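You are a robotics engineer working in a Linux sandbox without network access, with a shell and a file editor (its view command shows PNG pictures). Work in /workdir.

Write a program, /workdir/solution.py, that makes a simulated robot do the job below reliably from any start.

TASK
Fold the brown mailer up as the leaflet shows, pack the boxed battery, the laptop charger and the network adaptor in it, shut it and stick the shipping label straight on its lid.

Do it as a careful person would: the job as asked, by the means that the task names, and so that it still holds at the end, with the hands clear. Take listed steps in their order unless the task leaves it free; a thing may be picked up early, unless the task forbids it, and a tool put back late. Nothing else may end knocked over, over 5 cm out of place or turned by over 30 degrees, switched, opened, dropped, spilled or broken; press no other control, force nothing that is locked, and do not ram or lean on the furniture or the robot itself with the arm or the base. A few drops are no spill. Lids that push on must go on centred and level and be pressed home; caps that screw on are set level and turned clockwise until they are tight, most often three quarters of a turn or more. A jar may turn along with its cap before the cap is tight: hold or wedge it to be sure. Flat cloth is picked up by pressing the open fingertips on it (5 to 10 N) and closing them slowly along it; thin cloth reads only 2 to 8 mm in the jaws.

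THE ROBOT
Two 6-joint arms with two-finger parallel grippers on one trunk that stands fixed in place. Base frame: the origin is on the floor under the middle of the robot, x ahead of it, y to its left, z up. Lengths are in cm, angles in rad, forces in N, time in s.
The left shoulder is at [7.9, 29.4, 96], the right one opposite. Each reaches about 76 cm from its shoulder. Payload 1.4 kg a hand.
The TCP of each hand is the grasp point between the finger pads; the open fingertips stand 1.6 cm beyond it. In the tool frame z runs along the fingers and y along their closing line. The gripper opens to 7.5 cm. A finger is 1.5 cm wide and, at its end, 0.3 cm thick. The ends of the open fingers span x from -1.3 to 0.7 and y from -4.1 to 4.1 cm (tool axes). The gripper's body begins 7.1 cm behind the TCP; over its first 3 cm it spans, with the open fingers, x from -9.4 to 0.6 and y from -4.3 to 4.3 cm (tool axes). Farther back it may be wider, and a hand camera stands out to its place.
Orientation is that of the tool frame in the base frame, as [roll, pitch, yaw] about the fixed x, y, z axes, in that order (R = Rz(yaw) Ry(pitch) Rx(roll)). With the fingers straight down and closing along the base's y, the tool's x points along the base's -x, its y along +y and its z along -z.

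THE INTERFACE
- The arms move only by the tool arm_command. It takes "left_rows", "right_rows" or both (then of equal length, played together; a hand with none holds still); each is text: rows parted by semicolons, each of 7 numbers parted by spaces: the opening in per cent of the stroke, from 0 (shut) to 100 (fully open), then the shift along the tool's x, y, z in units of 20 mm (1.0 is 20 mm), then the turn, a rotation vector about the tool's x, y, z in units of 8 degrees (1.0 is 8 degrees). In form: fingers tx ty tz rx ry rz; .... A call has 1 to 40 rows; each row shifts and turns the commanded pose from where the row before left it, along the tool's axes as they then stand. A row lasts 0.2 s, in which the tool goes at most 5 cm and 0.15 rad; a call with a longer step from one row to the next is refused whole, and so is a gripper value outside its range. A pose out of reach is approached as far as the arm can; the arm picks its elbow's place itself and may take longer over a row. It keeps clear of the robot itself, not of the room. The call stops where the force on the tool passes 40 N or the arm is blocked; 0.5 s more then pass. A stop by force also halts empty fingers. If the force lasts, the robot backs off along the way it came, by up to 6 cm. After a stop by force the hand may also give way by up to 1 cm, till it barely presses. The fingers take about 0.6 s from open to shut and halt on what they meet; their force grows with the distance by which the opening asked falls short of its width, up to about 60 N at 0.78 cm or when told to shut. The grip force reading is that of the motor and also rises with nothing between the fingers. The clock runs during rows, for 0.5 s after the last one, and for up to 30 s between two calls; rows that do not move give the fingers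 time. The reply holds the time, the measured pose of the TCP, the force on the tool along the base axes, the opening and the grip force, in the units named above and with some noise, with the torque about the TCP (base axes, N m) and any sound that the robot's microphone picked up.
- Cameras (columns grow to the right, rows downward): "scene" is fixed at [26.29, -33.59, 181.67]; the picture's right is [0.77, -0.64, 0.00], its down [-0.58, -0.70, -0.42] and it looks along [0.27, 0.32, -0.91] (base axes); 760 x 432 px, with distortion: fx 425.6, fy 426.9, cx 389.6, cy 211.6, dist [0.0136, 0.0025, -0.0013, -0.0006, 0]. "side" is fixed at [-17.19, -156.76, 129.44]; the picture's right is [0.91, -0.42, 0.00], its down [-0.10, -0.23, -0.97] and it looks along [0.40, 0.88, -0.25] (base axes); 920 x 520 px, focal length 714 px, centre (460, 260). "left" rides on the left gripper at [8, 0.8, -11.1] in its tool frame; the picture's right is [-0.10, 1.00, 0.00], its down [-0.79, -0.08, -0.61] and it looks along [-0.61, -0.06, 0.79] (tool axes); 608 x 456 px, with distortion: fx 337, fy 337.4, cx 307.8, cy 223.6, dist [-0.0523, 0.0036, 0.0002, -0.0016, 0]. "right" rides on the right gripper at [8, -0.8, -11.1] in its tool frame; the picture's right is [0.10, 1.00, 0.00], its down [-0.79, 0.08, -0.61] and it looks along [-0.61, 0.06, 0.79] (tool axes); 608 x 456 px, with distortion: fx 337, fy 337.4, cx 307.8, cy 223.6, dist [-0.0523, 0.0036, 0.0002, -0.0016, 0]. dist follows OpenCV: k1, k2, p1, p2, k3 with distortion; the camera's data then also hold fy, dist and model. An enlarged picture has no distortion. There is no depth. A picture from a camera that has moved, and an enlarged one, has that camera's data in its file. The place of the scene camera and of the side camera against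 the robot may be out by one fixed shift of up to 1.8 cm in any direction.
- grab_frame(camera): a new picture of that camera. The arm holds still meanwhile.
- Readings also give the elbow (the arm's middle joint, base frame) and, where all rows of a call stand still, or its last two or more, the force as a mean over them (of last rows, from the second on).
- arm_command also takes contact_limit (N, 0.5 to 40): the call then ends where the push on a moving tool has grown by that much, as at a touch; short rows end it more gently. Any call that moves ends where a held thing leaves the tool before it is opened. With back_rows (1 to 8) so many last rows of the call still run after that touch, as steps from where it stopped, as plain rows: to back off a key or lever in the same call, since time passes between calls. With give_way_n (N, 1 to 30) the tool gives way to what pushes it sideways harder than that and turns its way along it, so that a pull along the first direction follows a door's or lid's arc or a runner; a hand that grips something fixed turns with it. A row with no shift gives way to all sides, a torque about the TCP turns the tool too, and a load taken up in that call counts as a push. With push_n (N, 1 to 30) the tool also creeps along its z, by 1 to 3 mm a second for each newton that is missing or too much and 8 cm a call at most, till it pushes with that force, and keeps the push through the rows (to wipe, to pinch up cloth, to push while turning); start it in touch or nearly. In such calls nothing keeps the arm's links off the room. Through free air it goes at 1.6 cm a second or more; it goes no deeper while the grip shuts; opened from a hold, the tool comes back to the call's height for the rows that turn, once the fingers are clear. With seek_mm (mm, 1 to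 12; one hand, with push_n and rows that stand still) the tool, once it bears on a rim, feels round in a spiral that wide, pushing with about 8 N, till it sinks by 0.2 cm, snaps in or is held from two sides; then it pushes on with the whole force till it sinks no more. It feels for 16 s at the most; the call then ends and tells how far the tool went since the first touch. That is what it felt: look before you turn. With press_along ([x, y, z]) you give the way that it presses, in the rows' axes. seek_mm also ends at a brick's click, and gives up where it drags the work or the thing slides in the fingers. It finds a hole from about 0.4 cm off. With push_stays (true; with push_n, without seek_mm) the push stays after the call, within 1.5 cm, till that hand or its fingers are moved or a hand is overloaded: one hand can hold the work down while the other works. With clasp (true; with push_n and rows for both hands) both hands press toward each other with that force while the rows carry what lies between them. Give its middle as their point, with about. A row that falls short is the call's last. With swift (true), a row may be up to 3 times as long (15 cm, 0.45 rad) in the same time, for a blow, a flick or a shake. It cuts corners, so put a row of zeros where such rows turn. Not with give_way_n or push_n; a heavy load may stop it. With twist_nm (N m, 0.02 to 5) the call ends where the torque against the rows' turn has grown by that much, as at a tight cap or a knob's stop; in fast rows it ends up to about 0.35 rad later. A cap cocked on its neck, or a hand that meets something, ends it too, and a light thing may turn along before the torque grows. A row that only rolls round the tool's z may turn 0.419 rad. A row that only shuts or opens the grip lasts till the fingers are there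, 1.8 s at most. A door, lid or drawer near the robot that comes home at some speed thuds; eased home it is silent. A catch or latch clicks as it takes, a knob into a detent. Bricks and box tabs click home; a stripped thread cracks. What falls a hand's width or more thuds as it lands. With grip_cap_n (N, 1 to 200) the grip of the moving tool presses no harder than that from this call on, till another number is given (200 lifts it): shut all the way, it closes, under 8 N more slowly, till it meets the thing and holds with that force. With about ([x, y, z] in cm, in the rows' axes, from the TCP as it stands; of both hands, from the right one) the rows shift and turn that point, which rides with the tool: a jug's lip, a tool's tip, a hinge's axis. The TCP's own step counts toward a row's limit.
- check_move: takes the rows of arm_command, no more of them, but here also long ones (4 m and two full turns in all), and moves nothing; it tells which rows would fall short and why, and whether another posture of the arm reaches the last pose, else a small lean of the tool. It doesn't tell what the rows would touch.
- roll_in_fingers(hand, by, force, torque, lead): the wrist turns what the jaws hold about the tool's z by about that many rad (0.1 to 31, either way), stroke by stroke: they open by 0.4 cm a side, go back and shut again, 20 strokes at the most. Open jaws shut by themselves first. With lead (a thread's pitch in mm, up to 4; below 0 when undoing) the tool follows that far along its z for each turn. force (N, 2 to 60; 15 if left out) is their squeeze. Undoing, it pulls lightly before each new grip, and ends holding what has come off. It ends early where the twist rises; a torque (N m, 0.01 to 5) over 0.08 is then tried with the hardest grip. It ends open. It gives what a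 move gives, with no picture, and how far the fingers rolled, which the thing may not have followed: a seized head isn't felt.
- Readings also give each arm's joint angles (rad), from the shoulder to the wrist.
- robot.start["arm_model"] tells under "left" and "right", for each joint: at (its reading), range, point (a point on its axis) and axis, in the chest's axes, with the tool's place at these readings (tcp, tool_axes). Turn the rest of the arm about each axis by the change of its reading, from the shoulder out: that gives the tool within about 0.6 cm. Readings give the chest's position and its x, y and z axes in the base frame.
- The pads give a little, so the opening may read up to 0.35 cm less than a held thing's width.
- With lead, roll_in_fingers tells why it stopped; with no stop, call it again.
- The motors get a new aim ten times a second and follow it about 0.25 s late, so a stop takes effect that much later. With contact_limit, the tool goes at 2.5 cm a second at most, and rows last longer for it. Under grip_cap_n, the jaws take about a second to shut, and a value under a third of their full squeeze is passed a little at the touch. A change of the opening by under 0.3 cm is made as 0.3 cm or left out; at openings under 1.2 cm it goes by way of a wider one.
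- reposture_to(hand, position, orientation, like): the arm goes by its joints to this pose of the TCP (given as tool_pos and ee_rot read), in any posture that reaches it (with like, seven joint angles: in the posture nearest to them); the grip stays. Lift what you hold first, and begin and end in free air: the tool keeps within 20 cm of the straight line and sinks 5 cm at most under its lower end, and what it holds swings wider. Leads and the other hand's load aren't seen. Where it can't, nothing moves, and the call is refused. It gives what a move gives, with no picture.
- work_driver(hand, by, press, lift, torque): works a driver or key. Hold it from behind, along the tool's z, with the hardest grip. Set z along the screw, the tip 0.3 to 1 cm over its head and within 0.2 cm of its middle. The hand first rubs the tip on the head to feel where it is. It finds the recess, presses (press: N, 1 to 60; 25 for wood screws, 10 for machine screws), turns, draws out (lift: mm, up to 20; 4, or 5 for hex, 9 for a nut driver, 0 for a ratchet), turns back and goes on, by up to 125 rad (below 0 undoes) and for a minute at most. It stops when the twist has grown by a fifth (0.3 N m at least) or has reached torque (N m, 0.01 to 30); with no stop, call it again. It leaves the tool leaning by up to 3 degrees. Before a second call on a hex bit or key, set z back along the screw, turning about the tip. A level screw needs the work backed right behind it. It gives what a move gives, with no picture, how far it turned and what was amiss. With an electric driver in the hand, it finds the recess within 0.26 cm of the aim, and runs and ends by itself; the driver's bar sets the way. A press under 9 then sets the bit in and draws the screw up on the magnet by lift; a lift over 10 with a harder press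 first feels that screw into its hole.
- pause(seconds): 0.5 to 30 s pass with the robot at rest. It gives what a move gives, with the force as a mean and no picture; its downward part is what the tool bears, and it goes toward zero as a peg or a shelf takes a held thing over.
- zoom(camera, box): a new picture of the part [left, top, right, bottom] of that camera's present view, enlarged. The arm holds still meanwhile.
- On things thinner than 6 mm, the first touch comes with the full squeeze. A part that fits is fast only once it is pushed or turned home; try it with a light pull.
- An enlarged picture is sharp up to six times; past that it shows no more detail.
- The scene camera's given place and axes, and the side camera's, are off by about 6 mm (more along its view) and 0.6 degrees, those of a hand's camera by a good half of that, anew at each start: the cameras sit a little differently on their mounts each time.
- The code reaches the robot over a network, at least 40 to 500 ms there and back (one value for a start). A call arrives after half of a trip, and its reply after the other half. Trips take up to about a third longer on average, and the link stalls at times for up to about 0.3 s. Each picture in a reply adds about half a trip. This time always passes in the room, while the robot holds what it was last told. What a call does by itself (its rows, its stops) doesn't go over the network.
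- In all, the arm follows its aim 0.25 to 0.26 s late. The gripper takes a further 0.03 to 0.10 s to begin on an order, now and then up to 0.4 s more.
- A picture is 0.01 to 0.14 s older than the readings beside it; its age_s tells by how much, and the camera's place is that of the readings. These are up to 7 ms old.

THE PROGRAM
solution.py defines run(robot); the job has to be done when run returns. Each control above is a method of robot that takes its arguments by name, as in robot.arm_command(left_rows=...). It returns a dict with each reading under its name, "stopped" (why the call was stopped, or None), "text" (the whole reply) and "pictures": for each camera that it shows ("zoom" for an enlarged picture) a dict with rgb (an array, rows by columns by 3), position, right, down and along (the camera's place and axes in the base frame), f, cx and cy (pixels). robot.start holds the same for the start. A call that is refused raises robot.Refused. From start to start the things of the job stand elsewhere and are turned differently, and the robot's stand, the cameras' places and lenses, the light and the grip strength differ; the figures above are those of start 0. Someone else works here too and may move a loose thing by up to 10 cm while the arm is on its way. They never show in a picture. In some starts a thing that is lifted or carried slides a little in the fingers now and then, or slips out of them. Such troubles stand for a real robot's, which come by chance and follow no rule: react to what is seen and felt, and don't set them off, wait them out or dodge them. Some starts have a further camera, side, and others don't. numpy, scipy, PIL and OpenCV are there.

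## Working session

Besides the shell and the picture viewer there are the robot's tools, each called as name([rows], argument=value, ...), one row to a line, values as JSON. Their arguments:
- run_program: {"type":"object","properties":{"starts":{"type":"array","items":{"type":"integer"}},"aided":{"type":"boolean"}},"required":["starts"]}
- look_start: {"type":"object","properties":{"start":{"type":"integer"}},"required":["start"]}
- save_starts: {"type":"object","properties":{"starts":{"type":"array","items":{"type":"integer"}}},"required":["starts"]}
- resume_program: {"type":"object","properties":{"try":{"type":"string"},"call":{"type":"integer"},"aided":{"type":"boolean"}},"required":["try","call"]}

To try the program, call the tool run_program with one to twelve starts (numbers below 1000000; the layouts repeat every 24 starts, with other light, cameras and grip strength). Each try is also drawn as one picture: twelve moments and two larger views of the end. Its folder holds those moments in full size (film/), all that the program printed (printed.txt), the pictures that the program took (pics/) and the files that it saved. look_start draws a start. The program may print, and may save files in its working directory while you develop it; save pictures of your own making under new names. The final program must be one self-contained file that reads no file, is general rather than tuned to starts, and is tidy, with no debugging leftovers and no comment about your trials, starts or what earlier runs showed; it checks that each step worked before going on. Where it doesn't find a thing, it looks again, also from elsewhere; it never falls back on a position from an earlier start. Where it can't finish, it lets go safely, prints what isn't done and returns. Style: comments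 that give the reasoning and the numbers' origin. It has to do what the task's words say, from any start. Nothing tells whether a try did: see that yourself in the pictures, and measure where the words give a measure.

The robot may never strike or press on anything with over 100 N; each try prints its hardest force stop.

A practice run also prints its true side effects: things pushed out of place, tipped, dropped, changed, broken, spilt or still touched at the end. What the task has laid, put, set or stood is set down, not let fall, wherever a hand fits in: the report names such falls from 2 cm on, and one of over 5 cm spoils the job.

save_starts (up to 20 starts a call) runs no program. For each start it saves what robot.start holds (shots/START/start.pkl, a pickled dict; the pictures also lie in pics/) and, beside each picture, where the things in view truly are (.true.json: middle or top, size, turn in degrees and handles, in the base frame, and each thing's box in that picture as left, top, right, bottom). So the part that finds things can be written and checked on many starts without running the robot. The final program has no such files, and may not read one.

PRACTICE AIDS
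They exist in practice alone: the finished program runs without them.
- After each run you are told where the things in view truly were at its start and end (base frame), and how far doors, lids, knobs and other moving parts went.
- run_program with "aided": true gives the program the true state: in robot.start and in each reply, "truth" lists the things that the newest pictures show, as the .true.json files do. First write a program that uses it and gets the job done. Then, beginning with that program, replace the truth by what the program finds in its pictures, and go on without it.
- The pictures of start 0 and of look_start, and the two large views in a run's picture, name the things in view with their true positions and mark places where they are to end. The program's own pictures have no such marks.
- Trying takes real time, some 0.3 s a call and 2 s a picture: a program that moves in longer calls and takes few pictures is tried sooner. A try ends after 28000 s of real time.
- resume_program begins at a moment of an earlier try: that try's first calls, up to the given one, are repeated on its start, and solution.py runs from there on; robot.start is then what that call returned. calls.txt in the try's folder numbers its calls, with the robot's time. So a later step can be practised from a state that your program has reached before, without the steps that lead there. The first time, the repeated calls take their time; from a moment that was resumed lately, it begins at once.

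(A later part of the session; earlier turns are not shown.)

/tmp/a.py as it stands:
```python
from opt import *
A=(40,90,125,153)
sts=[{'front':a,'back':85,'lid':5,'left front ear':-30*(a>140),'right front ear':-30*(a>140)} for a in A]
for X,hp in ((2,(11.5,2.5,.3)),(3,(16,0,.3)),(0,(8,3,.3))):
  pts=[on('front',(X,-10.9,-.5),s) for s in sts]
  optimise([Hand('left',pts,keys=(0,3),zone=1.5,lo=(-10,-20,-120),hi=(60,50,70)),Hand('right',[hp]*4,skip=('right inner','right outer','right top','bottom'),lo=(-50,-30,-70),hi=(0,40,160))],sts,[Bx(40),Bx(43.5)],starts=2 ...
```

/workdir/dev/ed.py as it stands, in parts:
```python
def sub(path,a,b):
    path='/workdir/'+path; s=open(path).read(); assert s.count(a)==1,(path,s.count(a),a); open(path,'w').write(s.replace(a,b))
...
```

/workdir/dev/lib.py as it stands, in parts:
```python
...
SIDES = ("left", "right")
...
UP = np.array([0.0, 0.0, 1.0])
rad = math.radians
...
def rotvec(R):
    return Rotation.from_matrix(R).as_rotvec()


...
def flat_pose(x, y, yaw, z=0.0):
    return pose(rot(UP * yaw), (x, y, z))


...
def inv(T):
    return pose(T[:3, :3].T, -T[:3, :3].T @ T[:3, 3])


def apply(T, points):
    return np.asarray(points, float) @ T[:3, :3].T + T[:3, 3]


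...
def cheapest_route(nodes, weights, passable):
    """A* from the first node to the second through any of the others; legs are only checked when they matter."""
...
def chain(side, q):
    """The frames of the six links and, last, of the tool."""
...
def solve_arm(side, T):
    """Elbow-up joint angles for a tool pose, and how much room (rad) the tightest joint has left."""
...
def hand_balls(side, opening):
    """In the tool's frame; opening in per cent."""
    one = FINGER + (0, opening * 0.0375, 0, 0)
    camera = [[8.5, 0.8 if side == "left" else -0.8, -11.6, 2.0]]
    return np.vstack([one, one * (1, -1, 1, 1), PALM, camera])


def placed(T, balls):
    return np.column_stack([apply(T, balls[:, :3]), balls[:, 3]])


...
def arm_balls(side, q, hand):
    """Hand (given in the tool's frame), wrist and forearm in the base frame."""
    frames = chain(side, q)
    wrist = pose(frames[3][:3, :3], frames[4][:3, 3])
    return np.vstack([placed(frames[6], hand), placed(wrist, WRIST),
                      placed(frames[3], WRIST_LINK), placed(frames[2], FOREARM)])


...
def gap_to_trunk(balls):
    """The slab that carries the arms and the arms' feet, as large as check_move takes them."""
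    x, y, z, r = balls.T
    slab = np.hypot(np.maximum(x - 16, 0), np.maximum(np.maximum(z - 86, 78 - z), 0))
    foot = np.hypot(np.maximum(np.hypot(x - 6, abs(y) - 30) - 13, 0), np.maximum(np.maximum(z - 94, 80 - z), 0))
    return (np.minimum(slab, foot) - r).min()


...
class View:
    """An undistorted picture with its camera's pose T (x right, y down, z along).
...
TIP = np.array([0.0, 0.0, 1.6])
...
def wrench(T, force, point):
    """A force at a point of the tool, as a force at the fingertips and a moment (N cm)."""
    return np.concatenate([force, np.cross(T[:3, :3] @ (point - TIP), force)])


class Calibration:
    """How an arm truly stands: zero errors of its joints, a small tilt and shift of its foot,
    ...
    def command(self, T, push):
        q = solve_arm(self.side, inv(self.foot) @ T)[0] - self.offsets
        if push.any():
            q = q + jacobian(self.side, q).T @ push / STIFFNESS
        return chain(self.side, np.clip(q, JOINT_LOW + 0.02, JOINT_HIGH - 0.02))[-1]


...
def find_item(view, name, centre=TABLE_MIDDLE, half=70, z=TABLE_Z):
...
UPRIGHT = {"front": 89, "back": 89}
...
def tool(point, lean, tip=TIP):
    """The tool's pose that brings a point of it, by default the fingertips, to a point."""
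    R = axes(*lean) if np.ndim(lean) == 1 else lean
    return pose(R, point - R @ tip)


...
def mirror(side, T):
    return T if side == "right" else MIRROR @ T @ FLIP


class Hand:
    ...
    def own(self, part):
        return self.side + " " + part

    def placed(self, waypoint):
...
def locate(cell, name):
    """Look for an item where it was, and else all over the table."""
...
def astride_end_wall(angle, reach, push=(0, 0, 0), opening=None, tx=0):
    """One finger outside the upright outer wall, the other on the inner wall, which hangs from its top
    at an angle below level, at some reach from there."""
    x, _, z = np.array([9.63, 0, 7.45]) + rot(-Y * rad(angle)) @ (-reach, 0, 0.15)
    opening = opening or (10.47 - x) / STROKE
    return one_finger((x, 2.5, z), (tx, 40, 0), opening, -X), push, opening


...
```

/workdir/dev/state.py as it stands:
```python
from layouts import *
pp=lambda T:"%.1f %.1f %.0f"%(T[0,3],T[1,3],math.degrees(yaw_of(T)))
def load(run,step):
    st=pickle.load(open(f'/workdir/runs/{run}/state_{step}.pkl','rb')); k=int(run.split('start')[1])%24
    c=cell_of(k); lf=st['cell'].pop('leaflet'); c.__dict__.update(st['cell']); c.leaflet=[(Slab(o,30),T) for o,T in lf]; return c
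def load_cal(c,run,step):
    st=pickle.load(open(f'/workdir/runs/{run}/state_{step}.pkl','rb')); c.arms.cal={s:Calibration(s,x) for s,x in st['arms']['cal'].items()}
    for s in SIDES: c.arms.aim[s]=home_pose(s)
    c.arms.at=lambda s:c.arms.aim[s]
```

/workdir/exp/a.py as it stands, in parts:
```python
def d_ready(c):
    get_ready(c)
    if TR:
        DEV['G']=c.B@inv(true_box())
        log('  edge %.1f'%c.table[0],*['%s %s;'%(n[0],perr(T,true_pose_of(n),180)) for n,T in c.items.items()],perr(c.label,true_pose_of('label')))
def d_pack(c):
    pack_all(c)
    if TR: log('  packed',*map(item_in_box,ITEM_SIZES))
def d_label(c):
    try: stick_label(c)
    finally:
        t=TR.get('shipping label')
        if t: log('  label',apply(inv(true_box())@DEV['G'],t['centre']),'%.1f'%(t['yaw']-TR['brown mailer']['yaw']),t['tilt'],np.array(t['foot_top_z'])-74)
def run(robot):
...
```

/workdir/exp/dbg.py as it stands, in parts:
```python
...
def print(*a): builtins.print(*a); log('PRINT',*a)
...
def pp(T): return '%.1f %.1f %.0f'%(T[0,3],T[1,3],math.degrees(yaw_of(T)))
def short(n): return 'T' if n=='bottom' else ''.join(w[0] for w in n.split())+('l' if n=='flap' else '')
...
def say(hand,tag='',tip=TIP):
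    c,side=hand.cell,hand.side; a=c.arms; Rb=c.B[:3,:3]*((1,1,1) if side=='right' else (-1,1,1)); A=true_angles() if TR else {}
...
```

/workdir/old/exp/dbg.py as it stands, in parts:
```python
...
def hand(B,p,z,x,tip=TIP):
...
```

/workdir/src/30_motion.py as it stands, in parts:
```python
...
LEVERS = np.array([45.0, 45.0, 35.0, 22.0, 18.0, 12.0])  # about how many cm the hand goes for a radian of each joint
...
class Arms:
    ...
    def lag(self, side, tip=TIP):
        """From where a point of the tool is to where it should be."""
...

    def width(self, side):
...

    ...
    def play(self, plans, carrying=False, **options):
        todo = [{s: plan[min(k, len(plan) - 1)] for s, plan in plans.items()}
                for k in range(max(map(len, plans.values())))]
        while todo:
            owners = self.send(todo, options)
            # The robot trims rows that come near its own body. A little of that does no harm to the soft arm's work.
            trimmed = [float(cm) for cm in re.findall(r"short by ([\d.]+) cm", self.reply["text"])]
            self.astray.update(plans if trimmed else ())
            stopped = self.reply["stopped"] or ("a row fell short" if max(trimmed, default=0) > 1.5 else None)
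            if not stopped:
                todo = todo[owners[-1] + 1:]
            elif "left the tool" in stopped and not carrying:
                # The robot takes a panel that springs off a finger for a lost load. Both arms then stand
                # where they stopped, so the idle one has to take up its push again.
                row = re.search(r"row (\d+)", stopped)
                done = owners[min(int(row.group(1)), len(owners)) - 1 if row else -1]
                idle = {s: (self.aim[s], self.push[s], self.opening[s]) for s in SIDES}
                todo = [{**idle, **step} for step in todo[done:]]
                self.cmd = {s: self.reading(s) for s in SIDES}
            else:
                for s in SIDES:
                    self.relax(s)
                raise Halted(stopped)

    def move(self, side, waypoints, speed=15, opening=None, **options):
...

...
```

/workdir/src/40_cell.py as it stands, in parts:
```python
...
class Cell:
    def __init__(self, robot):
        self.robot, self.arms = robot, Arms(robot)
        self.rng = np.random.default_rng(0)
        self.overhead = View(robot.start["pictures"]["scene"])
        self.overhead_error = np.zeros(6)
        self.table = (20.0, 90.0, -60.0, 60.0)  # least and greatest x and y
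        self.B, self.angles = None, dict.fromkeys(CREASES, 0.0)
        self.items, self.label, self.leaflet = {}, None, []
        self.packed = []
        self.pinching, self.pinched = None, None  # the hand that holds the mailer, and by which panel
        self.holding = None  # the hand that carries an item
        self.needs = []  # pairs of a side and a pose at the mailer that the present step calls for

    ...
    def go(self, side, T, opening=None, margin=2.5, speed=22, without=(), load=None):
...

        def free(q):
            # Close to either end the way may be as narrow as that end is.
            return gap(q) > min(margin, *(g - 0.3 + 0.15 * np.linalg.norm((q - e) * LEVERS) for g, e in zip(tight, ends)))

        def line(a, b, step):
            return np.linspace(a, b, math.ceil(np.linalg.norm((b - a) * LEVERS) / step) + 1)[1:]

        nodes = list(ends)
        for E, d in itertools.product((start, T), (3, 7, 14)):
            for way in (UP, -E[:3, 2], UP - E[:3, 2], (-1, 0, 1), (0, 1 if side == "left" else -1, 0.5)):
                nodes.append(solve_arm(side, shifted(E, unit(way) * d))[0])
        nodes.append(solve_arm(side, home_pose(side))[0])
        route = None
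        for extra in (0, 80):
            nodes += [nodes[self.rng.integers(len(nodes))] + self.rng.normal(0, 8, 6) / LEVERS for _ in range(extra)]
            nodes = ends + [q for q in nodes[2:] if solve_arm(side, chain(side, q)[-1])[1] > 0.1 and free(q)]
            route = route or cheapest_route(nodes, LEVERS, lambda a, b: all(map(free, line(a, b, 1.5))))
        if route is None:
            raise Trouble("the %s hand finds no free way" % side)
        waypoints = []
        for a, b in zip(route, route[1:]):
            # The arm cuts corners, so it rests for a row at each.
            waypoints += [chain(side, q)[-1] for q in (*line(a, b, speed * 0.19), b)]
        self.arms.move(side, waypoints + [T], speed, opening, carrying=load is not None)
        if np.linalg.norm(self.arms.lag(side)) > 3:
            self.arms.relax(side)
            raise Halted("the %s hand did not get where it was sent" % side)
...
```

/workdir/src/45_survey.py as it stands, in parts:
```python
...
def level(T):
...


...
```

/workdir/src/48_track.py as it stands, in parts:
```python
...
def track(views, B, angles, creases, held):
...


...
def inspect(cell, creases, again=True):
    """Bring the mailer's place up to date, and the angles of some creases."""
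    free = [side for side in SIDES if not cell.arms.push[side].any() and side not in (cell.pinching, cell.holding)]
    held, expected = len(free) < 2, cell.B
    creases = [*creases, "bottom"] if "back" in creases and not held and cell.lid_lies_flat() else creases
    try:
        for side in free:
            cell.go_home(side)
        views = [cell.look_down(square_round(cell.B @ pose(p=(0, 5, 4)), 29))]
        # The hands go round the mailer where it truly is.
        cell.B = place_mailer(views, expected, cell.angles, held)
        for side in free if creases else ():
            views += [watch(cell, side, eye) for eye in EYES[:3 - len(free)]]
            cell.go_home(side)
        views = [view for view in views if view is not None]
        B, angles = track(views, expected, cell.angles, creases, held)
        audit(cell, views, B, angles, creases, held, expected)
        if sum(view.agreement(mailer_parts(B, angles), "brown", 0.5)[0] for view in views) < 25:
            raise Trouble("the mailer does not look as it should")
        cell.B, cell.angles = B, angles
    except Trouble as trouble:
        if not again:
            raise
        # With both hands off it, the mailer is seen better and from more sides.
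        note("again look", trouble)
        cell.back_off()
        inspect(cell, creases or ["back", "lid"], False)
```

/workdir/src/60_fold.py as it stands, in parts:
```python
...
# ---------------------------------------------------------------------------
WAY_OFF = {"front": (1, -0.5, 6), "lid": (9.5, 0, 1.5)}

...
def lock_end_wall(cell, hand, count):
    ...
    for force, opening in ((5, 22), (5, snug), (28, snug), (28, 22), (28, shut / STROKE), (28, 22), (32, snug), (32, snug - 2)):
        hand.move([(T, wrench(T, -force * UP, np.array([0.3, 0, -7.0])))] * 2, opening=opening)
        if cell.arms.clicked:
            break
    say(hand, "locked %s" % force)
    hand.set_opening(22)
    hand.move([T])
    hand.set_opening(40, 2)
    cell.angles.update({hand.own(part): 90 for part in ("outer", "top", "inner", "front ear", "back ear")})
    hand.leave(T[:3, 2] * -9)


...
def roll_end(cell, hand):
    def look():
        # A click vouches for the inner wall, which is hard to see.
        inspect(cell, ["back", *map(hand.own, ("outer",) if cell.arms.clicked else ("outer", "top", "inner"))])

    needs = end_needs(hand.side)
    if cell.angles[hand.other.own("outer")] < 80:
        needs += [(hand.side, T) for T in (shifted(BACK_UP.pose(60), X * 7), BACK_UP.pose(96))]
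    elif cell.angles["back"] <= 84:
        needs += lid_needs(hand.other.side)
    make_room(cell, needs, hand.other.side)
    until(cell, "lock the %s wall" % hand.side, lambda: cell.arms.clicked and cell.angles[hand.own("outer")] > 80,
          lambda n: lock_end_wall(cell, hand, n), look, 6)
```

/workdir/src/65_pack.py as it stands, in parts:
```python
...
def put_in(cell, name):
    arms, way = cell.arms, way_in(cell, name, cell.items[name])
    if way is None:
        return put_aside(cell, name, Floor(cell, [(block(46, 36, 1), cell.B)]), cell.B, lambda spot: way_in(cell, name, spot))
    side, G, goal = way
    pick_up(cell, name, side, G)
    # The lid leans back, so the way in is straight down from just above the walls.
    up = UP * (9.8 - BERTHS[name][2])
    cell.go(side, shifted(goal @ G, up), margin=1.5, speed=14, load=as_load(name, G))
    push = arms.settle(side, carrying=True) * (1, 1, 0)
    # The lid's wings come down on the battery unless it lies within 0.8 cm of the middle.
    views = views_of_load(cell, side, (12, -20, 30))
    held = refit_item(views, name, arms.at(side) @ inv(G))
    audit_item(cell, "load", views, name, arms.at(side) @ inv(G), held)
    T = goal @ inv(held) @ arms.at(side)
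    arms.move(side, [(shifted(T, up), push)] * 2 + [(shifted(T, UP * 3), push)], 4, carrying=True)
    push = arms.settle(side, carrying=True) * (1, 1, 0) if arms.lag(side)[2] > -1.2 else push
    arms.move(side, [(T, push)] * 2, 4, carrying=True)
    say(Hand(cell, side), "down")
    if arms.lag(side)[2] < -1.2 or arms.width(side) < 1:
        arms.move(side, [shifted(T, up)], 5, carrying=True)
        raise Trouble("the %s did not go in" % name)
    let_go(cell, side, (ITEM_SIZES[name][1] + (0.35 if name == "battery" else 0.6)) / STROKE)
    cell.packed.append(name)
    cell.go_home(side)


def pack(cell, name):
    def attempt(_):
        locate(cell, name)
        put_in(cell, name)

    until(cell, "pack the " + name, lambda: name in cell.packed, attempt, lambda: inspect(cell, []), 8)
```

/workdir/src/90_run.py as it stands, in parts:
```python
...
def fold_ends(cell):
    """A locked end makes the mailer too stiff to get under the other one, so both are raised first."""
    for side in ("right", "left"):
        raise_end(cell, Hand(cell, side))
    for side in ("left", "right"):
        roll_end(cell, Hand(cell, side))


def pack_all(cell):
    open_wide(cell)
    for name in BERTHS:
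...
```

```bash
cd /workdir; grep -H "SHORT" runs/15[34]_start*/log.txt | sed 's/out of reach, approached as far as the arm can//; s/runs.//; s/.log.txt//' | cut -c1-170 | head -30; cat > /tmp/t1.py <<'E'
from state import *; import lib, glob; lib.note=lambda *a:0
c=load('154_start56','ears'); load_cal(c,'154_start56','ears')
T=astride_end_wall(90,5.2)[0]
for B in [(37.5,7.5,-82),(39,0,-89),(41,0,-90),(38,0,-90),(37.5,-4,-96),(36,0,-90),(40,8,-80),(40,8,-100)]:
  c.B=flat_pose(B[0],B[1],rad(B[2]),74)
  for side in SIDES:
    h=Hand(c,side); W,push=h.placed((T,wrench(T,-28*UP,np.array([0.3,0,-7.0]))))
    cal=Calibration(side); C=cal.command(W,push); D=mirror(side,inv(c.B)@C)
    g=lambda E:gap_to_trunk(arm_balls(side,solve_arm(side,E)[0],hand_balls(side,20)))
    print(B,side,'gap %.1f -> %.1f'%(g(W),g(C)),'tip',(apply(D,TIP)-apply(T,TIP)).round(1),'turn',np.degrees(rotvec(D[:3,:3]@T[:3,:3].T)).round(0), 'approx %.1f'%g(c.B@mirror(side,tool(apply(T,TIP)+(0,-1,-5),(0,58,0)))))
E
dev/py /tmp/t1.py
```

```text
153_start32:   SHORT 171 left hand : row 3 (row 3: the arm would meet the robot's body; short by 1.3 cm and 0.0 rad)
153_start32:   SHORT 201 right hand : row 22 (row 22: the arm would meet the robot's body; short by 1.5 cm and 0.0 rad)
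153_start32:   SHORT 264 left hand : row 3 (row 3: the arm would meet the robot's body; short by 1.0 cm and 0.0 rad)
153_start32:   SHORT 266 left hand : row 1 (row 1: the arm would meet the robot's body; short by 2.8 cm and 0.0 rad)
153_start32:   SHORT 270 left hand : row 1 (row 1: the arm would meet the robot's body; short by 0.9 cm and 0.0 rad)
153_start32:   SHORT 272 left hand : row 1 (row 1: the arm would meet the robot's body; short by 3.4 cm and 0.0 rad)
153_start32:   SHORT 276 left hand : row 1 (row 1: the arm would meet the robot's body; short by 1.0 cm and 0.0 rad)
153_start32:   SHORT 278 left hand : row 1 (row 1: the arm would meet the robot's body; short by 3.5 cm and 0.0 rad)
153_start32:   SHORT 288 left hand : row 4 (row 4: the arm would meet the robot's body; short by 0.6 cm and 0.0 rad)
153_start32:   SHORT 290 left hand : row 1 (row 1: the arm would meet the robot's body; short by 0.6 cm and 0.0 rad)
153_start32:   SHORT 293 left hand : row 2 (row 2: the arm would meet the robot's body; short by 0.8 cm and 0.0 rad)
153_start32:   SHORT 295 left hand : row 1 (row 1: the arm would meet the robot's body; short by 3.0 cm and 0.0 rad)
153_start32:   SHORT 299 left hand : row 1 (row 1: the arm would meet the robot's body; short by 1.0 cm and 0.0 rad)
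153_start32:   SHORT 301 left hand : row 1 (row 1: the arm would meet the robot's body; short by 3.7 cm and 0.0 rad)
153_start32:   SHORT 305 left hand : row 1 (row 1: the arm would meet the robot's body; short by 1.0 cm and 0.0 rad)
153_start32:   SHORT 307 left hand : row 1 (row 1: the arm would meet the robot's body; short by 3.6 cm and 0.0 rad)
153_start32:   SHORT 316 left hand : row 4 (row 4: the arm would meet the robot's body; short by 0.7 cm and 0.0 rad)
153_start32:   SHORT 318 left hand : row 1 (row 1: the arm would meet the robot's body; short by 0.8 cm and 0.0 rad)
153_start32:   SHORT 321 left hand : row 2 (row 2: the arm would meet the robot's body; short by 0.9 cm and 0.0 rad)
153_start32:   SHORT 323 left hand : row 1 (row 1: the arm would meet the robot's body; short by 3.0 cm and 0.0 rad)
153_start32:   SHORT 327 left hand : row 1 (row 1: the arm would meet the robot's body; short by 0.9 cm and 0.0 rad)
153_start32:   SHORT 329 left hand : row 1 (row 1: the arm would meet the robot's body; short by 3.5 cm and 0.0 rad)
153_start32:   SHORT 333 left hand : row 1 (row 1: the arm would meet the robot's body; short by 1.0 cm and 0.0 rad)
153_start32:   SHORT 335 left hand : row 1 (row 1: the arm would meet the robot's body; short by 3.5 cm and 0.0 rad)
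153_start32:   SHORT 345 right hand : row 22 (row 22: the arm would meet the robot's body; short by 1.5 cm and 0.0 rad)
153_start32:   SHORT 352 right hand : row 1 (row 1: the arm would meet the robot's body; short by 0.7 cm and 0.0 rad)
153_start32:   SHORT 373 left hand : row 1 (row 1: the arm would meet the robot's body; short by 1.0 cm and 0.0 rad)
153_start32:   SHORT 375 left hand : row 1 (row 1: the arm would meet the robot's body; short by 2.8 cm and 0.0 rad)
153_start32:   SHORT 387 left hand : row 1 (row 1: the arm would meet the robot's body; short by 1.0 cm and 0.0 rad)
153_start32:   SHORT 389 left hand : row 1 (row 1: the arm would meet the robot's body; short by 2.8 cm and 0.0 rad)
(37.5, 7.5, -82) left gap 5.6 -> -0.9 tip [ 5.2 -8.  -5.2] turn [-17. -10.   1.] approx 1.1
(37.5, 7.5, -82) right gap 8.6 -> 2.5 tip [ 6.1 -9.3 -8. ] turn [-19. -12.   1.] approx 3.7
(39, 0, -89) left gap 8.3 -> 1.8 tip [ 5.8 -8.6 -6.6] turn [-18. -11.   1.] approx 3.3
(39, 0, -89) right gap 8.7 -> 2.1 tip [ 5.5 -8.9 -6.8] turn [-18. -11.   1.] approx 3.4
(41, 0, -90) left gap 10.5 -> 3.6 tip [ 5.6 -9.2 -7.2] turn [-19. -11.   1.] approx 4.9
(41, 0, -90) right gap 10.5 -> 3.6 tip [ 5.6 -9.2 -7.2] turn [-19. -11.   1.] approx 4.9
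(38, 0, -90) left gap 7.5 -> 1.1 tip [ 5.7 -8.5 -6.5] turn [-18. -11.   1.] approx 2.6
(38, 0, -90) right gap 7.5 -> 1.1 tip [ 5.7 -8.5 -6.5] turn [-18. -11.   1.] approx 2.6
(37.5, -4, -96) left gap 8.2 -> 1.9 tip [ 5.7 -9.1 -7.3] turn [-19. -11.   1.] approx 3.1
(37.5, -4, -96) right gap 5.9 -> -0.4 tip [ 5.7 -7.8 -5.6] turn [-16. -11.   1.] approx 1.6
(36, 0, -90) left gap 5.5 -> -0.5 tip [ 5.8 -8.  -6. ] turn [-17. -11.   1.] approx 1.3
(36, 0, -90) right gap 5.5 -> -0.5 tip [ 5.8 -8.  -6. ] turn [-17. -11.   1.] approx 1.3
(40, 8, -80) left gap 7.8 -> 1.0 tip [ 5.3 -8.3 -5.7] turn [-17. -10.   1.] approx 2.6
(40, 8, -80) right gap 11.6 -> 5.0 tip [  5.7 -10.2  -8.9] turn [-21. -11.   1.] approx 6.0
(40, 8, -100) left gap 10.3 -> 2.2 tip [  1.8 -10.9  -6.9] turn [-22.  -4.   0.] approx 3.3
(40, 8, -100) right gap 7.8 -> 2.5 tip [ 7.6 -6.  -7.4] turn [-13. -15.   1.] approx 4.9
```

```bash
cd /workdir; cp -r src old/src_ctx22a; cat dev/ed.py; cat > /tmp/e.py <<'E'
from ed import *
sub('src/30_motion.py','''            # The robot trims rows that come near its own body. A little of that does no harm to the soft arm's work.
            trimmed = [float(cm) for cm in re.findall(r"short by ([\\d.]+) cm", self.reply["text"])]
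            self.astray.update(plans if trimmed else ())
            stopped = self.reply["stopped"] or ("a row fell short" if max(trimmed, default=0) > 1.5 else None)
''','''            # The robot trims rows that come near its own body. A little of that does no harm to the soft arm's work,
            # least of all to a hard push, which is sent some 4 cm past its place for each 10 N.
            trimmed = [float(cm) for cm in re.findall(r"short by ([\\d.]+) cm", self.reply["text"])]
            harmless = 1.5 + 0.1 * max(np.linalg.norm(self.push[s][:3]) for s in plans)
            self.astray.update(plans if trimmed else ())
            stopped = self.reply["stopped"] or ("a row fell short" if max(trimmed, default=0) > harmless else None)
''')
sub('src/40_cell.py','''        self.items, self.label, self.leaflet = {}, None, []
''','''        self.locked = {}  # the angles of creases that can't move any more
        self.items, self.label, self.leaflet = {}, None, []
''')
sub('src/40_cell.py','''min(margin, *(g - 0.3''','''min(wanted, *(g - 0.3''')
sub('src/40_cell.py','''        nodes = list(ends)
        for E, d''','''        nodes, usable = [], []
        for E, d''')
sub('src/40_cell.py','''        route = None
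        for extra in (0, 80):
            nodes += [nodes[self.rng.integers(len(nodes))] + self.rng.normal(0, 8, 6) / LEVERS for _ in range(extra)]
            nodes = ends + [q for q in nodes[2:] if solve_arm(side, chain(side, q)[-1])[1] > 0.1 and free(q)]
            route = route or cheapest_route(nodes, LEVERS, lambda a, b: all(map(free, line(a, b, 1.5))))
        if route is None:
''','''        for wanted, extra in ((margin, 0), (margin, 80), (0.9, 80)):
            nodes += [q + self.rng.normal(0, 8, 6) / LEVERS for q in self.rng.choice(ends + usable, extra)]
            usable = [q for q in nodes if solve_arm(side, chain(side, q)[-1])[1] > 0.1 and free(q)]
            route = cheapest_route(ends + usable, LEVERS, lambda a, b: all(map(free, line(a, b, 1.5))))
            if route:
                break
        else:
''')
sub('src/48_track.py','''        B, angles = track(views, expected, cell.angles, creases, held)
''','''        B, angles = track(views, expected, cell.angles, [name for name in creases if name not in cell.locked], held)
''')
sub('src/48_track.py','''        cell.B, cell.angles = B, angles
''','''        cell.B, cell.angles = B, {**angles, **cell.locked}
''')
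sub('src/60_fold.py','''          lambda n: lock_end_wall(cell, hand, n), look, 6)
''','''          lambda n: lock_end_wall(cell, hand, n), look, 6)
    cell.locked.update({hand.own(part): 90 for part in END_PARTS})
    cell.angles.update(cell.locked)
''')
sub('src/60_fold.py','''for part in ("outer", "top", "inner", "front ear", "back ear")})''','''for part in END_PARTS})''')
sub('src/60_fold.py','''WAY_OFF = {''','''END_PARTS = ("outer", "top", "inner", "front ear", "back ear")
WAY_OFF = {''')
sub('src/90_run.py','''    """A locked end makes the mailer too stiff to get under the other one, so both are raised first."""
    for side in ("right", "left"):''','''    # A locked end makes the mailer too stiff to get under the other one, so both are raised first.
    for side in ("right", "left"):''')
sub('src/90_run.py','''        roll_end(cell, Hand(cell, side))
''','''        roll_end(cell, Hand(cell, side))
    # With their ears caught at both ends, the long walls stand upright for good.
    cell.locked.update(UPRIGHT)
    cell.angles.update(UPRIGHT, lid=cell.angles["lid"] + cell.angles["back"] - UPRIGHT["back"])
''')
sub('src/65_pack.py','''    say(Hand(cell, side), "down")
    if arms.lag(side)[2] < -1.2 or arms.width(side) < 1:
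''','''    if arms.lag(side)[2] < -0.7:
        arms.move(side, [(T, push - 5 * UP)] * 3, 4, carrying=True)  # the fingers rub on the walls
    say(Hand(cell, side), "down")
    # Caught on a wall or on the charger, it would stop at least 2.3 cm short.
    if arms.lag(side)[2] < -1.6 or arms.width(side) < 1:
''')
sub('src/65_pack.py','''        locate(cell, name)
        put_in(cell, name)
''','''        locate(cell, name)
        if np.all(np.abs(level(inv(cell.B) @ cell.items[name])[:2]) < (8, 3)):
            # It has slipped into the box, or was let go there after some trouble.
            del cell.items[name]
            cell.packed.append(name)
        else:
            put_in(cell, name)
''')
E
cd dev; PYTHONPATH=. python3 /tmp/e.py; cd ..; cat src/45_survey.py
```

```text
def sub(path,a,b):
    path='/workdir/'+path; s=open(path).read(); assert s.count(a)==1,(path,s.count(a),a); open(path,'w').write(s.replace(a,b))
def redef(path,name,text):
    import re
    path='/workdir/'+path; s=open(path).read(); m=re.search(r'^def %s\(.*?(?=^\S|\Z)'%name,s,re.S|re.M) if False else None
    i=s.index('def %s('%name); j=re.search(r'\n\n\n(?=\S)|\Z',s[i:]).start()+i
    open(path,'w').write(s[:i]+text.strip('\n')+(s[j:] if j<len(s) else '\n'))


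# ---------------------------------------------------------------------------
# Finding the things, and calibrating the cameras and arms on the flat blank
# ---------------------------------------------------------------------------
TABLE_MIDDLE = (50.0, 0.0)
# Where the left hand's camera looks from and at (heights above the table): behind the mailer, and at its own end.
LOOKOUTS = (((54, 30, 30), (58, 8, 0)), ((42, 34, 36), (56, 36, 0)), ((40, 30, 34), (34, 42, 0)))
ITEM_STUFF = {"battery": "battery", "charger": "dark", "adaptor": "white"}


def corners_of(parts):
    return np.vstack([apply(T, slab.corners) for slab, T in parts])


def blank_parts(x):
    return mailer_parts(flat_pose(*x, TABLE_Z), {})


def square_round(T, half):
    return T[:3, 3] + np.array([(-1, -1, 0), (1, -1, 0), (1, 1, 0), (-1, 1, 0)]) * half


def level(T):
    return np.array([T[0, 3], T[1, 3], yaw_of(T)])


def cover(view, parts):
    """Leave out of a picture what is explained already."""
    for slab, T in parts:
        hull = cv2.convexHull(np.int32(np.clip(view.project(apply(T, slab.corners)), -4000, 4000)))
        for stuff in ("white", "battery", "dark"):
            cv2.fillConvexPoly(view.maps[stuff], hull, -1)
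            cv2.polylines(view.maps[stuff], [hull], True, -1, math.ceil(view.scale(T[:3, 3])))


def patches(mask, least):
    """Row and column of each pixel in the patches that have so many pixels or more."""
    _, labels, stats, _ = cv2.connectedComponentsWithStats(np.uint8(mask))
    return np.argwhere(mask & (stats[:, cv2.CC_STAT_AREA] >= least)[labels])


def find_table(cell, view):
    blue = cv2.morphologyEx(np.uint8(view.plan("table", TABLE_Z, TABLE_MIDDLE, 75, 3) > 0), cv2.MORPH_OPEN, np.ones((5, 5)))
    points = patches(blue > 0, 1500) / 3 - 75 + TABLE_MIDDLE
    if not len(points):
        raise Trouble("the table is not in view")
    (x0, y0), (x1, y1) = np.percentile(points, (0.3, 99.7), axis=0)
    cell.table = (x0, x1, y0, y1)
    # The standing leaflet is the one large white patch; all that it hides counts as taken.
    x, y = np.mgrid[-150:151, -150:151] / 2 + np.reshape(TABLE_MIDDLE, (2, 1, 1))
    white = (view.plan("white", TABLE_Z, TABLE_MIDDLE, 75, 2) > 0) & (x > x0 + 15) & (x < x1) & (y > y0 + 3) & (y < y1 - 3)
    white = cv2.morphologyEx(np.uint8(white), cv2.MORPH_CLOSE, np.ones((2, 2)))
    points = patches(white > 0, 700) / 2 - 75 + TABLE_MIDDLE
    cell.leaflet = []
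    if len(points):
        hull = cv2.convexHull(np.float32(points))
        outline = next(o for o in (cv2.approxPolyDP(hull, e, True) for e in (0.7, 1.5, 3, 9)) if len(o) <= 12)
        cell.leaflet = [(Slab(outline[:, 0], 30), pose(p=UP * (TABLE_Z + 15)))]


def find_blank(view):
    pattern = [("card", [slab.outline for slab in SLABS.values()])]
    x, _ = search(view, pattern, TABLE_Z, TABLE_MIDDLE, 40, np.radians(np.arange(0, 360, 4)), 1.5)
    x, _ = fit_outline([view], blank_parts, "card", x, (2, 2, 0.1), (2.5, 1.2, 0.6))
    return flat_pose(*x, TABLE_Z) if view.agreement(blank_parts(x), "card", 0.6)[0] > 70 else None


def find_label(view, centre=TABLE_MIDDLE, half=68, least=0.58):
    """The white square that juts out from the dark feeder. In full view it scores about 0.7, and its turn
    is in doubt below 0.5; only where that turn is known will less do."""
    beside = [np.array([(s * 4.2, -1), (s * 6, -1), (s * 6, 10.4), (s * 4.2, 10.4)]) for s in (1, -1)]
    behind = np.array([(-6, 4.2), (6, 4.2), (6, 10.4), (-6, 10.4)])
    x, score = search(view, [("white", [LABEL.outline]), ("dark", beside + [behind])], LABEL_Z, centre, half,
                      np.radians(np.arange(0, 360, 6)), 2)

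    def model(y):
        return [(LABEL, flat_pose(*y, LABEL_Z))]

    x, _ = fit_outline([view], model, "white", x, (1, 1, 0.1), (0.9, 0.5, 0.4))
    return flat_pose(*x, LABEL_Z) if score > least and view.agreement(model(x), "white", 0.35)[0] > 18 else None


def find_item(view, name, centre=TABLE_MIDDLE, half=70, z=TABLE_Z):
    stuff, slab = ITEM_STUFF[name], ITEM_SLABS[name]
    x, score = search(view, [(stuff, [slab.outline])], z + ITEM_SIZES[name][2] * 0.7, centre, half,
                      np.radians(np.arange(0, 180, 6)), 3)

    def model(y):
        return item_parts(name, flat_pose(*y, z))

    x, _ = fit_outline([view], model, "thing", x, (1, 1, 0.15), (1.5, 1.0, 0.6, 0.5))
    good, share = view.agreement(model(x), "thing", 0.4)
    return flat_pose(*x, z) if score > 0.45 and share > 0.45 and good > len(slab.rim) * 0.4 else None


def refit_item(views, name, T):
    """An item's pose from pictures that may show only a part of it; T itself if they show too little."""
    def model(x):
        return item_parts(name, T @ pose(rot([0, x[3], x[4]]), x[:3]))

    x, _ = fit_outline(views, model, "thing", np.zeros(5), (1.2, 0.6, 0.3, 0.04, 0.05), (2.0, 1.2, 0.8, 0.5, 0.3))
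    seen = sum(view.agreement(model(x), "thing", 0.25)[0] for view in views)
    return T @ flat_pose(x[0], x[1], x[4]) if seen > 8 else T


def mask_known(cell, view, z=TABLE_Z):
    """Leave out all that could be taken for a thing at this height over the table."""
    x0, x1, y0, y1 = cell.table
    top = view.project([(x0, y0, z), (x1, y0, z), (x1, y1, z), (x0, y1, z)])
    off_table = cv2.fillConvexPoly(np.ones_like(view.clear), np.int32(top), 0) > 0
    for stuff in ITEM_STUFF.values():
        view.maps[stuff][off_table] = -1
    cover(view, cell.fixtures() + [part for name, T in cell.items.items() for part in item_parts(name, T)])
    cover(view, [(block(19, 9.5, 5), cell.B @ pose(p=UP * 2.5))] if cell.packed else [])


def survey(cell, view, names):
    """Note where a picture of the table shows the named items."""
    mask_known(cell, view)
    for name in names:
        # A half hidden battery would pass for the adaptor.
        if name not in cell.items and (name != "adaptor" or "battery" in [*cell.items, *cell.packed]):
            T = find_item(view, name)
            if T is not None:
                cell.items[name] = T
                cover(view, item_parts(name, T))


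def table_views(cell):
    """Pictures that between them show the whole table. The scene camera takes it as a whole and by halves
    while the arms stand in various places; the hands' cameras see behind things."""
    for y in (36, 18, 50, 27):
        for side in sorted(SIDES, key=lambda s: -abs(cell.arms.aim[s][1, 3])):
            cell.go(side, home_pose(side, y), speed=25)
        for middle in (None, 30, -30):
            yield cell.look_down(middle and square_round(pose(p=(48, middle, TABLE_Z)), 30))
        for sights, side in itertools.product(LOOKOUTS if y == 50 else (), SIDES):
            view = cell.peer(side, *np.multiply(sights, (1, 1 if side == "left" else -1, 1)) + UP * TABLE_Z)
            cell.go_home(side)
            if view is not None:
                yield view


def look_for(cell, found, examine):
    for view in table_views(cell):
        examine(view)
        if found():
            return


def look_round(cell):
    def missing():
        return ["blank"] * (cell.B is None) + ["label"] * (cell.label is None) + [n for n in ITEM_SIZES if n not in cell.items]

    def examine(view):
        if cell.B is None and view.whole:
            find_table(cell, view)
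            cell.B = find_blank(view)
        if cell.label is None:
            masked = copy.deepcopy(view)
            mask_known(cell, masked, LABEL_Z)
            cell.label = find_label(masked)
        if cell.label is not None:
            survey(cell, view, ITEM_SIZES)

    cell.B, cell.items, cell.label = None, {}, None
    look_for(cell, lambda: not missing(), examine)
    if missing():
        raise Trouble("not found: " + ", ".join(missing()))


def calibration_poses(cell, side, count):
    """Hand poses that look at the blank from near by and differ in every joint as much as they can."""
    gap, found, rng = cell.clearance(side, 0), [], cell.rng
    for _ in range(4000):
        turn = rng.uniform(-2.2, 2.2)
        R = frame([rng.uniform(-0.7, 1.0), rng.uniform(-1.0, 1.0), -1], [-math.cos(turn), -math.sin(turn), 0])
        sight = R @ unit([-0.45, 0, 0.89])  # the middle of what the fingers leave free of the picture
        target = apply(cell.B, (rng.uniform(-8, 8), rng.uniform(0, 12), 0))
        T = pose(R, target - sight * rng.uniform(26, 40) - R @ (8, 0, -11.1))
        q, room = solve_arm(side, T)
        if sight[2] < -0.65 and room > 0.2 and gap(q) > 6:
            found.append(q)
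        if len(found) == 120:
            break
    if len(found) < count:
        raise Trouble("the %s hand can't look at the blank" % side)
    chosen = [found[0]]
    while len(chosen) < count:
        chosen.append(found[cdist(found, chosen).min(1).argmax()])
    tour = [solve_arm(side, cell.arms.aim[side])[0]]
    while chosen:
        tour.append(chosen.pop(cdist([tour[-1]], chosen, "chebyshev").argmin()))
    return [chain(side, q)[-1] for q in tour[1:]]


def sight_blank(view, B):
    """The blank's outline in a picture whose camera may be several degrees off; None if it doesn't show well."""
    def model(x):
        return mailer_parts(shifted(about(view.T[:3, 3], x[:3]), x[3:]) @ B, {})

    x, _ = fit_outline([view], model, "card", np.zeros(6), [rad(4)] * 3 + [1.5] * 3, (5, 4, 3, 2, 1, 0.5, 0.3))
    good, share = view.agreement(model(x), "card")
    return view.sightings(model(x), "card", 0.25) if good > 45 and share > 0.4 else None


def calibrate(cell):
    """The blank is a large flat target of known shape that all three cameras see. Fitting every picture of it
    at once ties both arms and the scene camera to each other and to the table top."""
    def from_above():
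        view = cell.look_down(corners_of(mailer_parts(cell.B, {})))
        return "scene", view, sight_blank(view, cell.B)

    shots = [from_above()]
    for side in SIDES:
        for T in calibration_poses(cell, side, 8):
            cell.go(side, T, 0, margin=4, speed=25)
            view = cell.look_from(side)
            shots.append((side, view, sight_blank(view, cell.B)))
        cell.go_home(side)
    shots.append(from_above())
    shots = [shot for shot in shots if shot[2] is not None]
    taken = [shot[0] for shot in shots]
    if taken.count("scene") < 2 or min(map(taken.count, SIDES)) < 5:
        raise Trouble("the blank did not show well enough to calibrate")

    def residuals(x):
        parts, cal = blank_parts(x[:3]), {"left": Calibration("left", x[9:26]), "right": Calibration("right", x[26:])}
        return np.concatenate([view.misfit(seen, parts, cell.overhead_pose(view.given, x[3:9]) if camera == "scene"
                                           else cal[camera].camera_pose(view.reading, view.given))
                               for camera, view, seen in shots])

    x = prior = np.concatenate([level(cell.B), np.zeros(40)])
    sigma = np.concatenate([(5, 5, 0.2), [rad(0.5)] * 3, [0.9] * 3, Calibration.SPREAD, Calibration.SPREAD])
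    for scale in (3, 0.5, 0.15, 0.08):
        x, _ = adjust(residuals, x, prior, sigma, scale, 2)
    # If someone has moved the blank meanwhile, no one place of it fits all the pictures.
    errors = np.split(abs(residuals(x)), np.cumsum([len(seen[0]) for _, _, seen in shots])[:-1])
    if max(map(np.median, errors)) > 0.25:
        raise Trouble("the pictures of the blank don't agree")
    cell.B, cell.overhead_error = flat_pose(*x[:3], TABLE_Z), x[3:9]
    cell.arms.calibrate("left", Calibration("left", x[9:26]))
    cell.arms.calibrate("right", Calibration("right", x[26:]))
```

```bash
cd /workdir; python3 build.py exp/dbg.py exp/trk.py exp/a.py; grep -n "def load_view\|def undump\|def views_of\|unpackbits" dev/*.py | head -5; cat > /tmp/t1.py <<'E'
from state import *; import lib, glob; lib.note=lambda *a:0
def undump(d):
    p=dict(d['pic']); p['rgb']=cv2.imdecode(p['rgb'],1); v=View(p); v.T=d['T']; v.clear=np.unpackbits(d['clear'])[:v.clear.size].reshape(v.clear.shape).astype(v.clear.dtype); return v
for r in sorted(glob.glob('runs/154_start*')):
    seen=set(); out=[]
    for f in sorted(glob.glob(r+'/ins_*.pkl')):
        d=pickle.load(open(f,'rb')); k=len(d['packed'])
        if k and k not in seen:
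            seen.add(k); v=undump(d['views'][0]); B=d['B0']
            for n in ('charger','adaptor'):
                T=find_item(v,n,B[:2,3],8,76.0)
                out.append('%d%s:%s'%(k,n[0],'-' if T is None else pp(inv(B)@T)))
    print(r[-2:],' | '.join(out))
E
dev/py /tmp/t1.py
```

```text
dev/insdata.py:4:    w.clear=np.unpackbits(v['clear'])[:w.bright.size].reshape(w.bright.shape).astype(np.float32); return w
dev/lib.py:1257:def views_of_load(cell, side, eye):
24 1c:- | 1a:-6.7 -0.7 89 | 2c:-3.3 0.1 179 | 2a:- | 3c:-3.4 0.1 179 | 3a:5.3 0.0 89
25 1c:- | 1a:- | 2c:-2.4 -0.2 180 | 2a:- | 3c:-2.4 -0.4 180 | 3a:6.3 0.3 90
27 1c:- | 1a:- | 2c:-3.4 0.2 -180 | 2a:- | 3c:-3.4 0.1 -180 | 3a:-
28 1c:- | 1a:- | 2c:-3.0 -1.2 179 | 2a:- | 3c:-3.0 -1.2 179 | 3a:-
29 1c:- | 1a:- | 2c:- | 2a:5.0 -1.8 -179 | 3c:- | 3a:7.0 0.2 96
30 1c:- | 1a:- | 2c:- | 2a:- | 3c:- | 3a:-
40 1c:- | 1a:- | 2c:- | 2a:5.1 1.6 178 | 3c:- | 3a:-
56 1c:- | 1a:-6.7 -0.7 90 | 2c:-3.4 0.1 179 | 2a:- | 3c:-3.4 0.1 179 | 3a:-
59 
63 
67 1c:- | 1a:- | 2c:-3.9 -0.1 179 | 2a:- | 3c:-3.9 -0.1 180 | 3a:-
70 1c:- | 1a:- | 2c:-3.4 -0.5 179 | 2a:- | 3c:- | 3a:-
```

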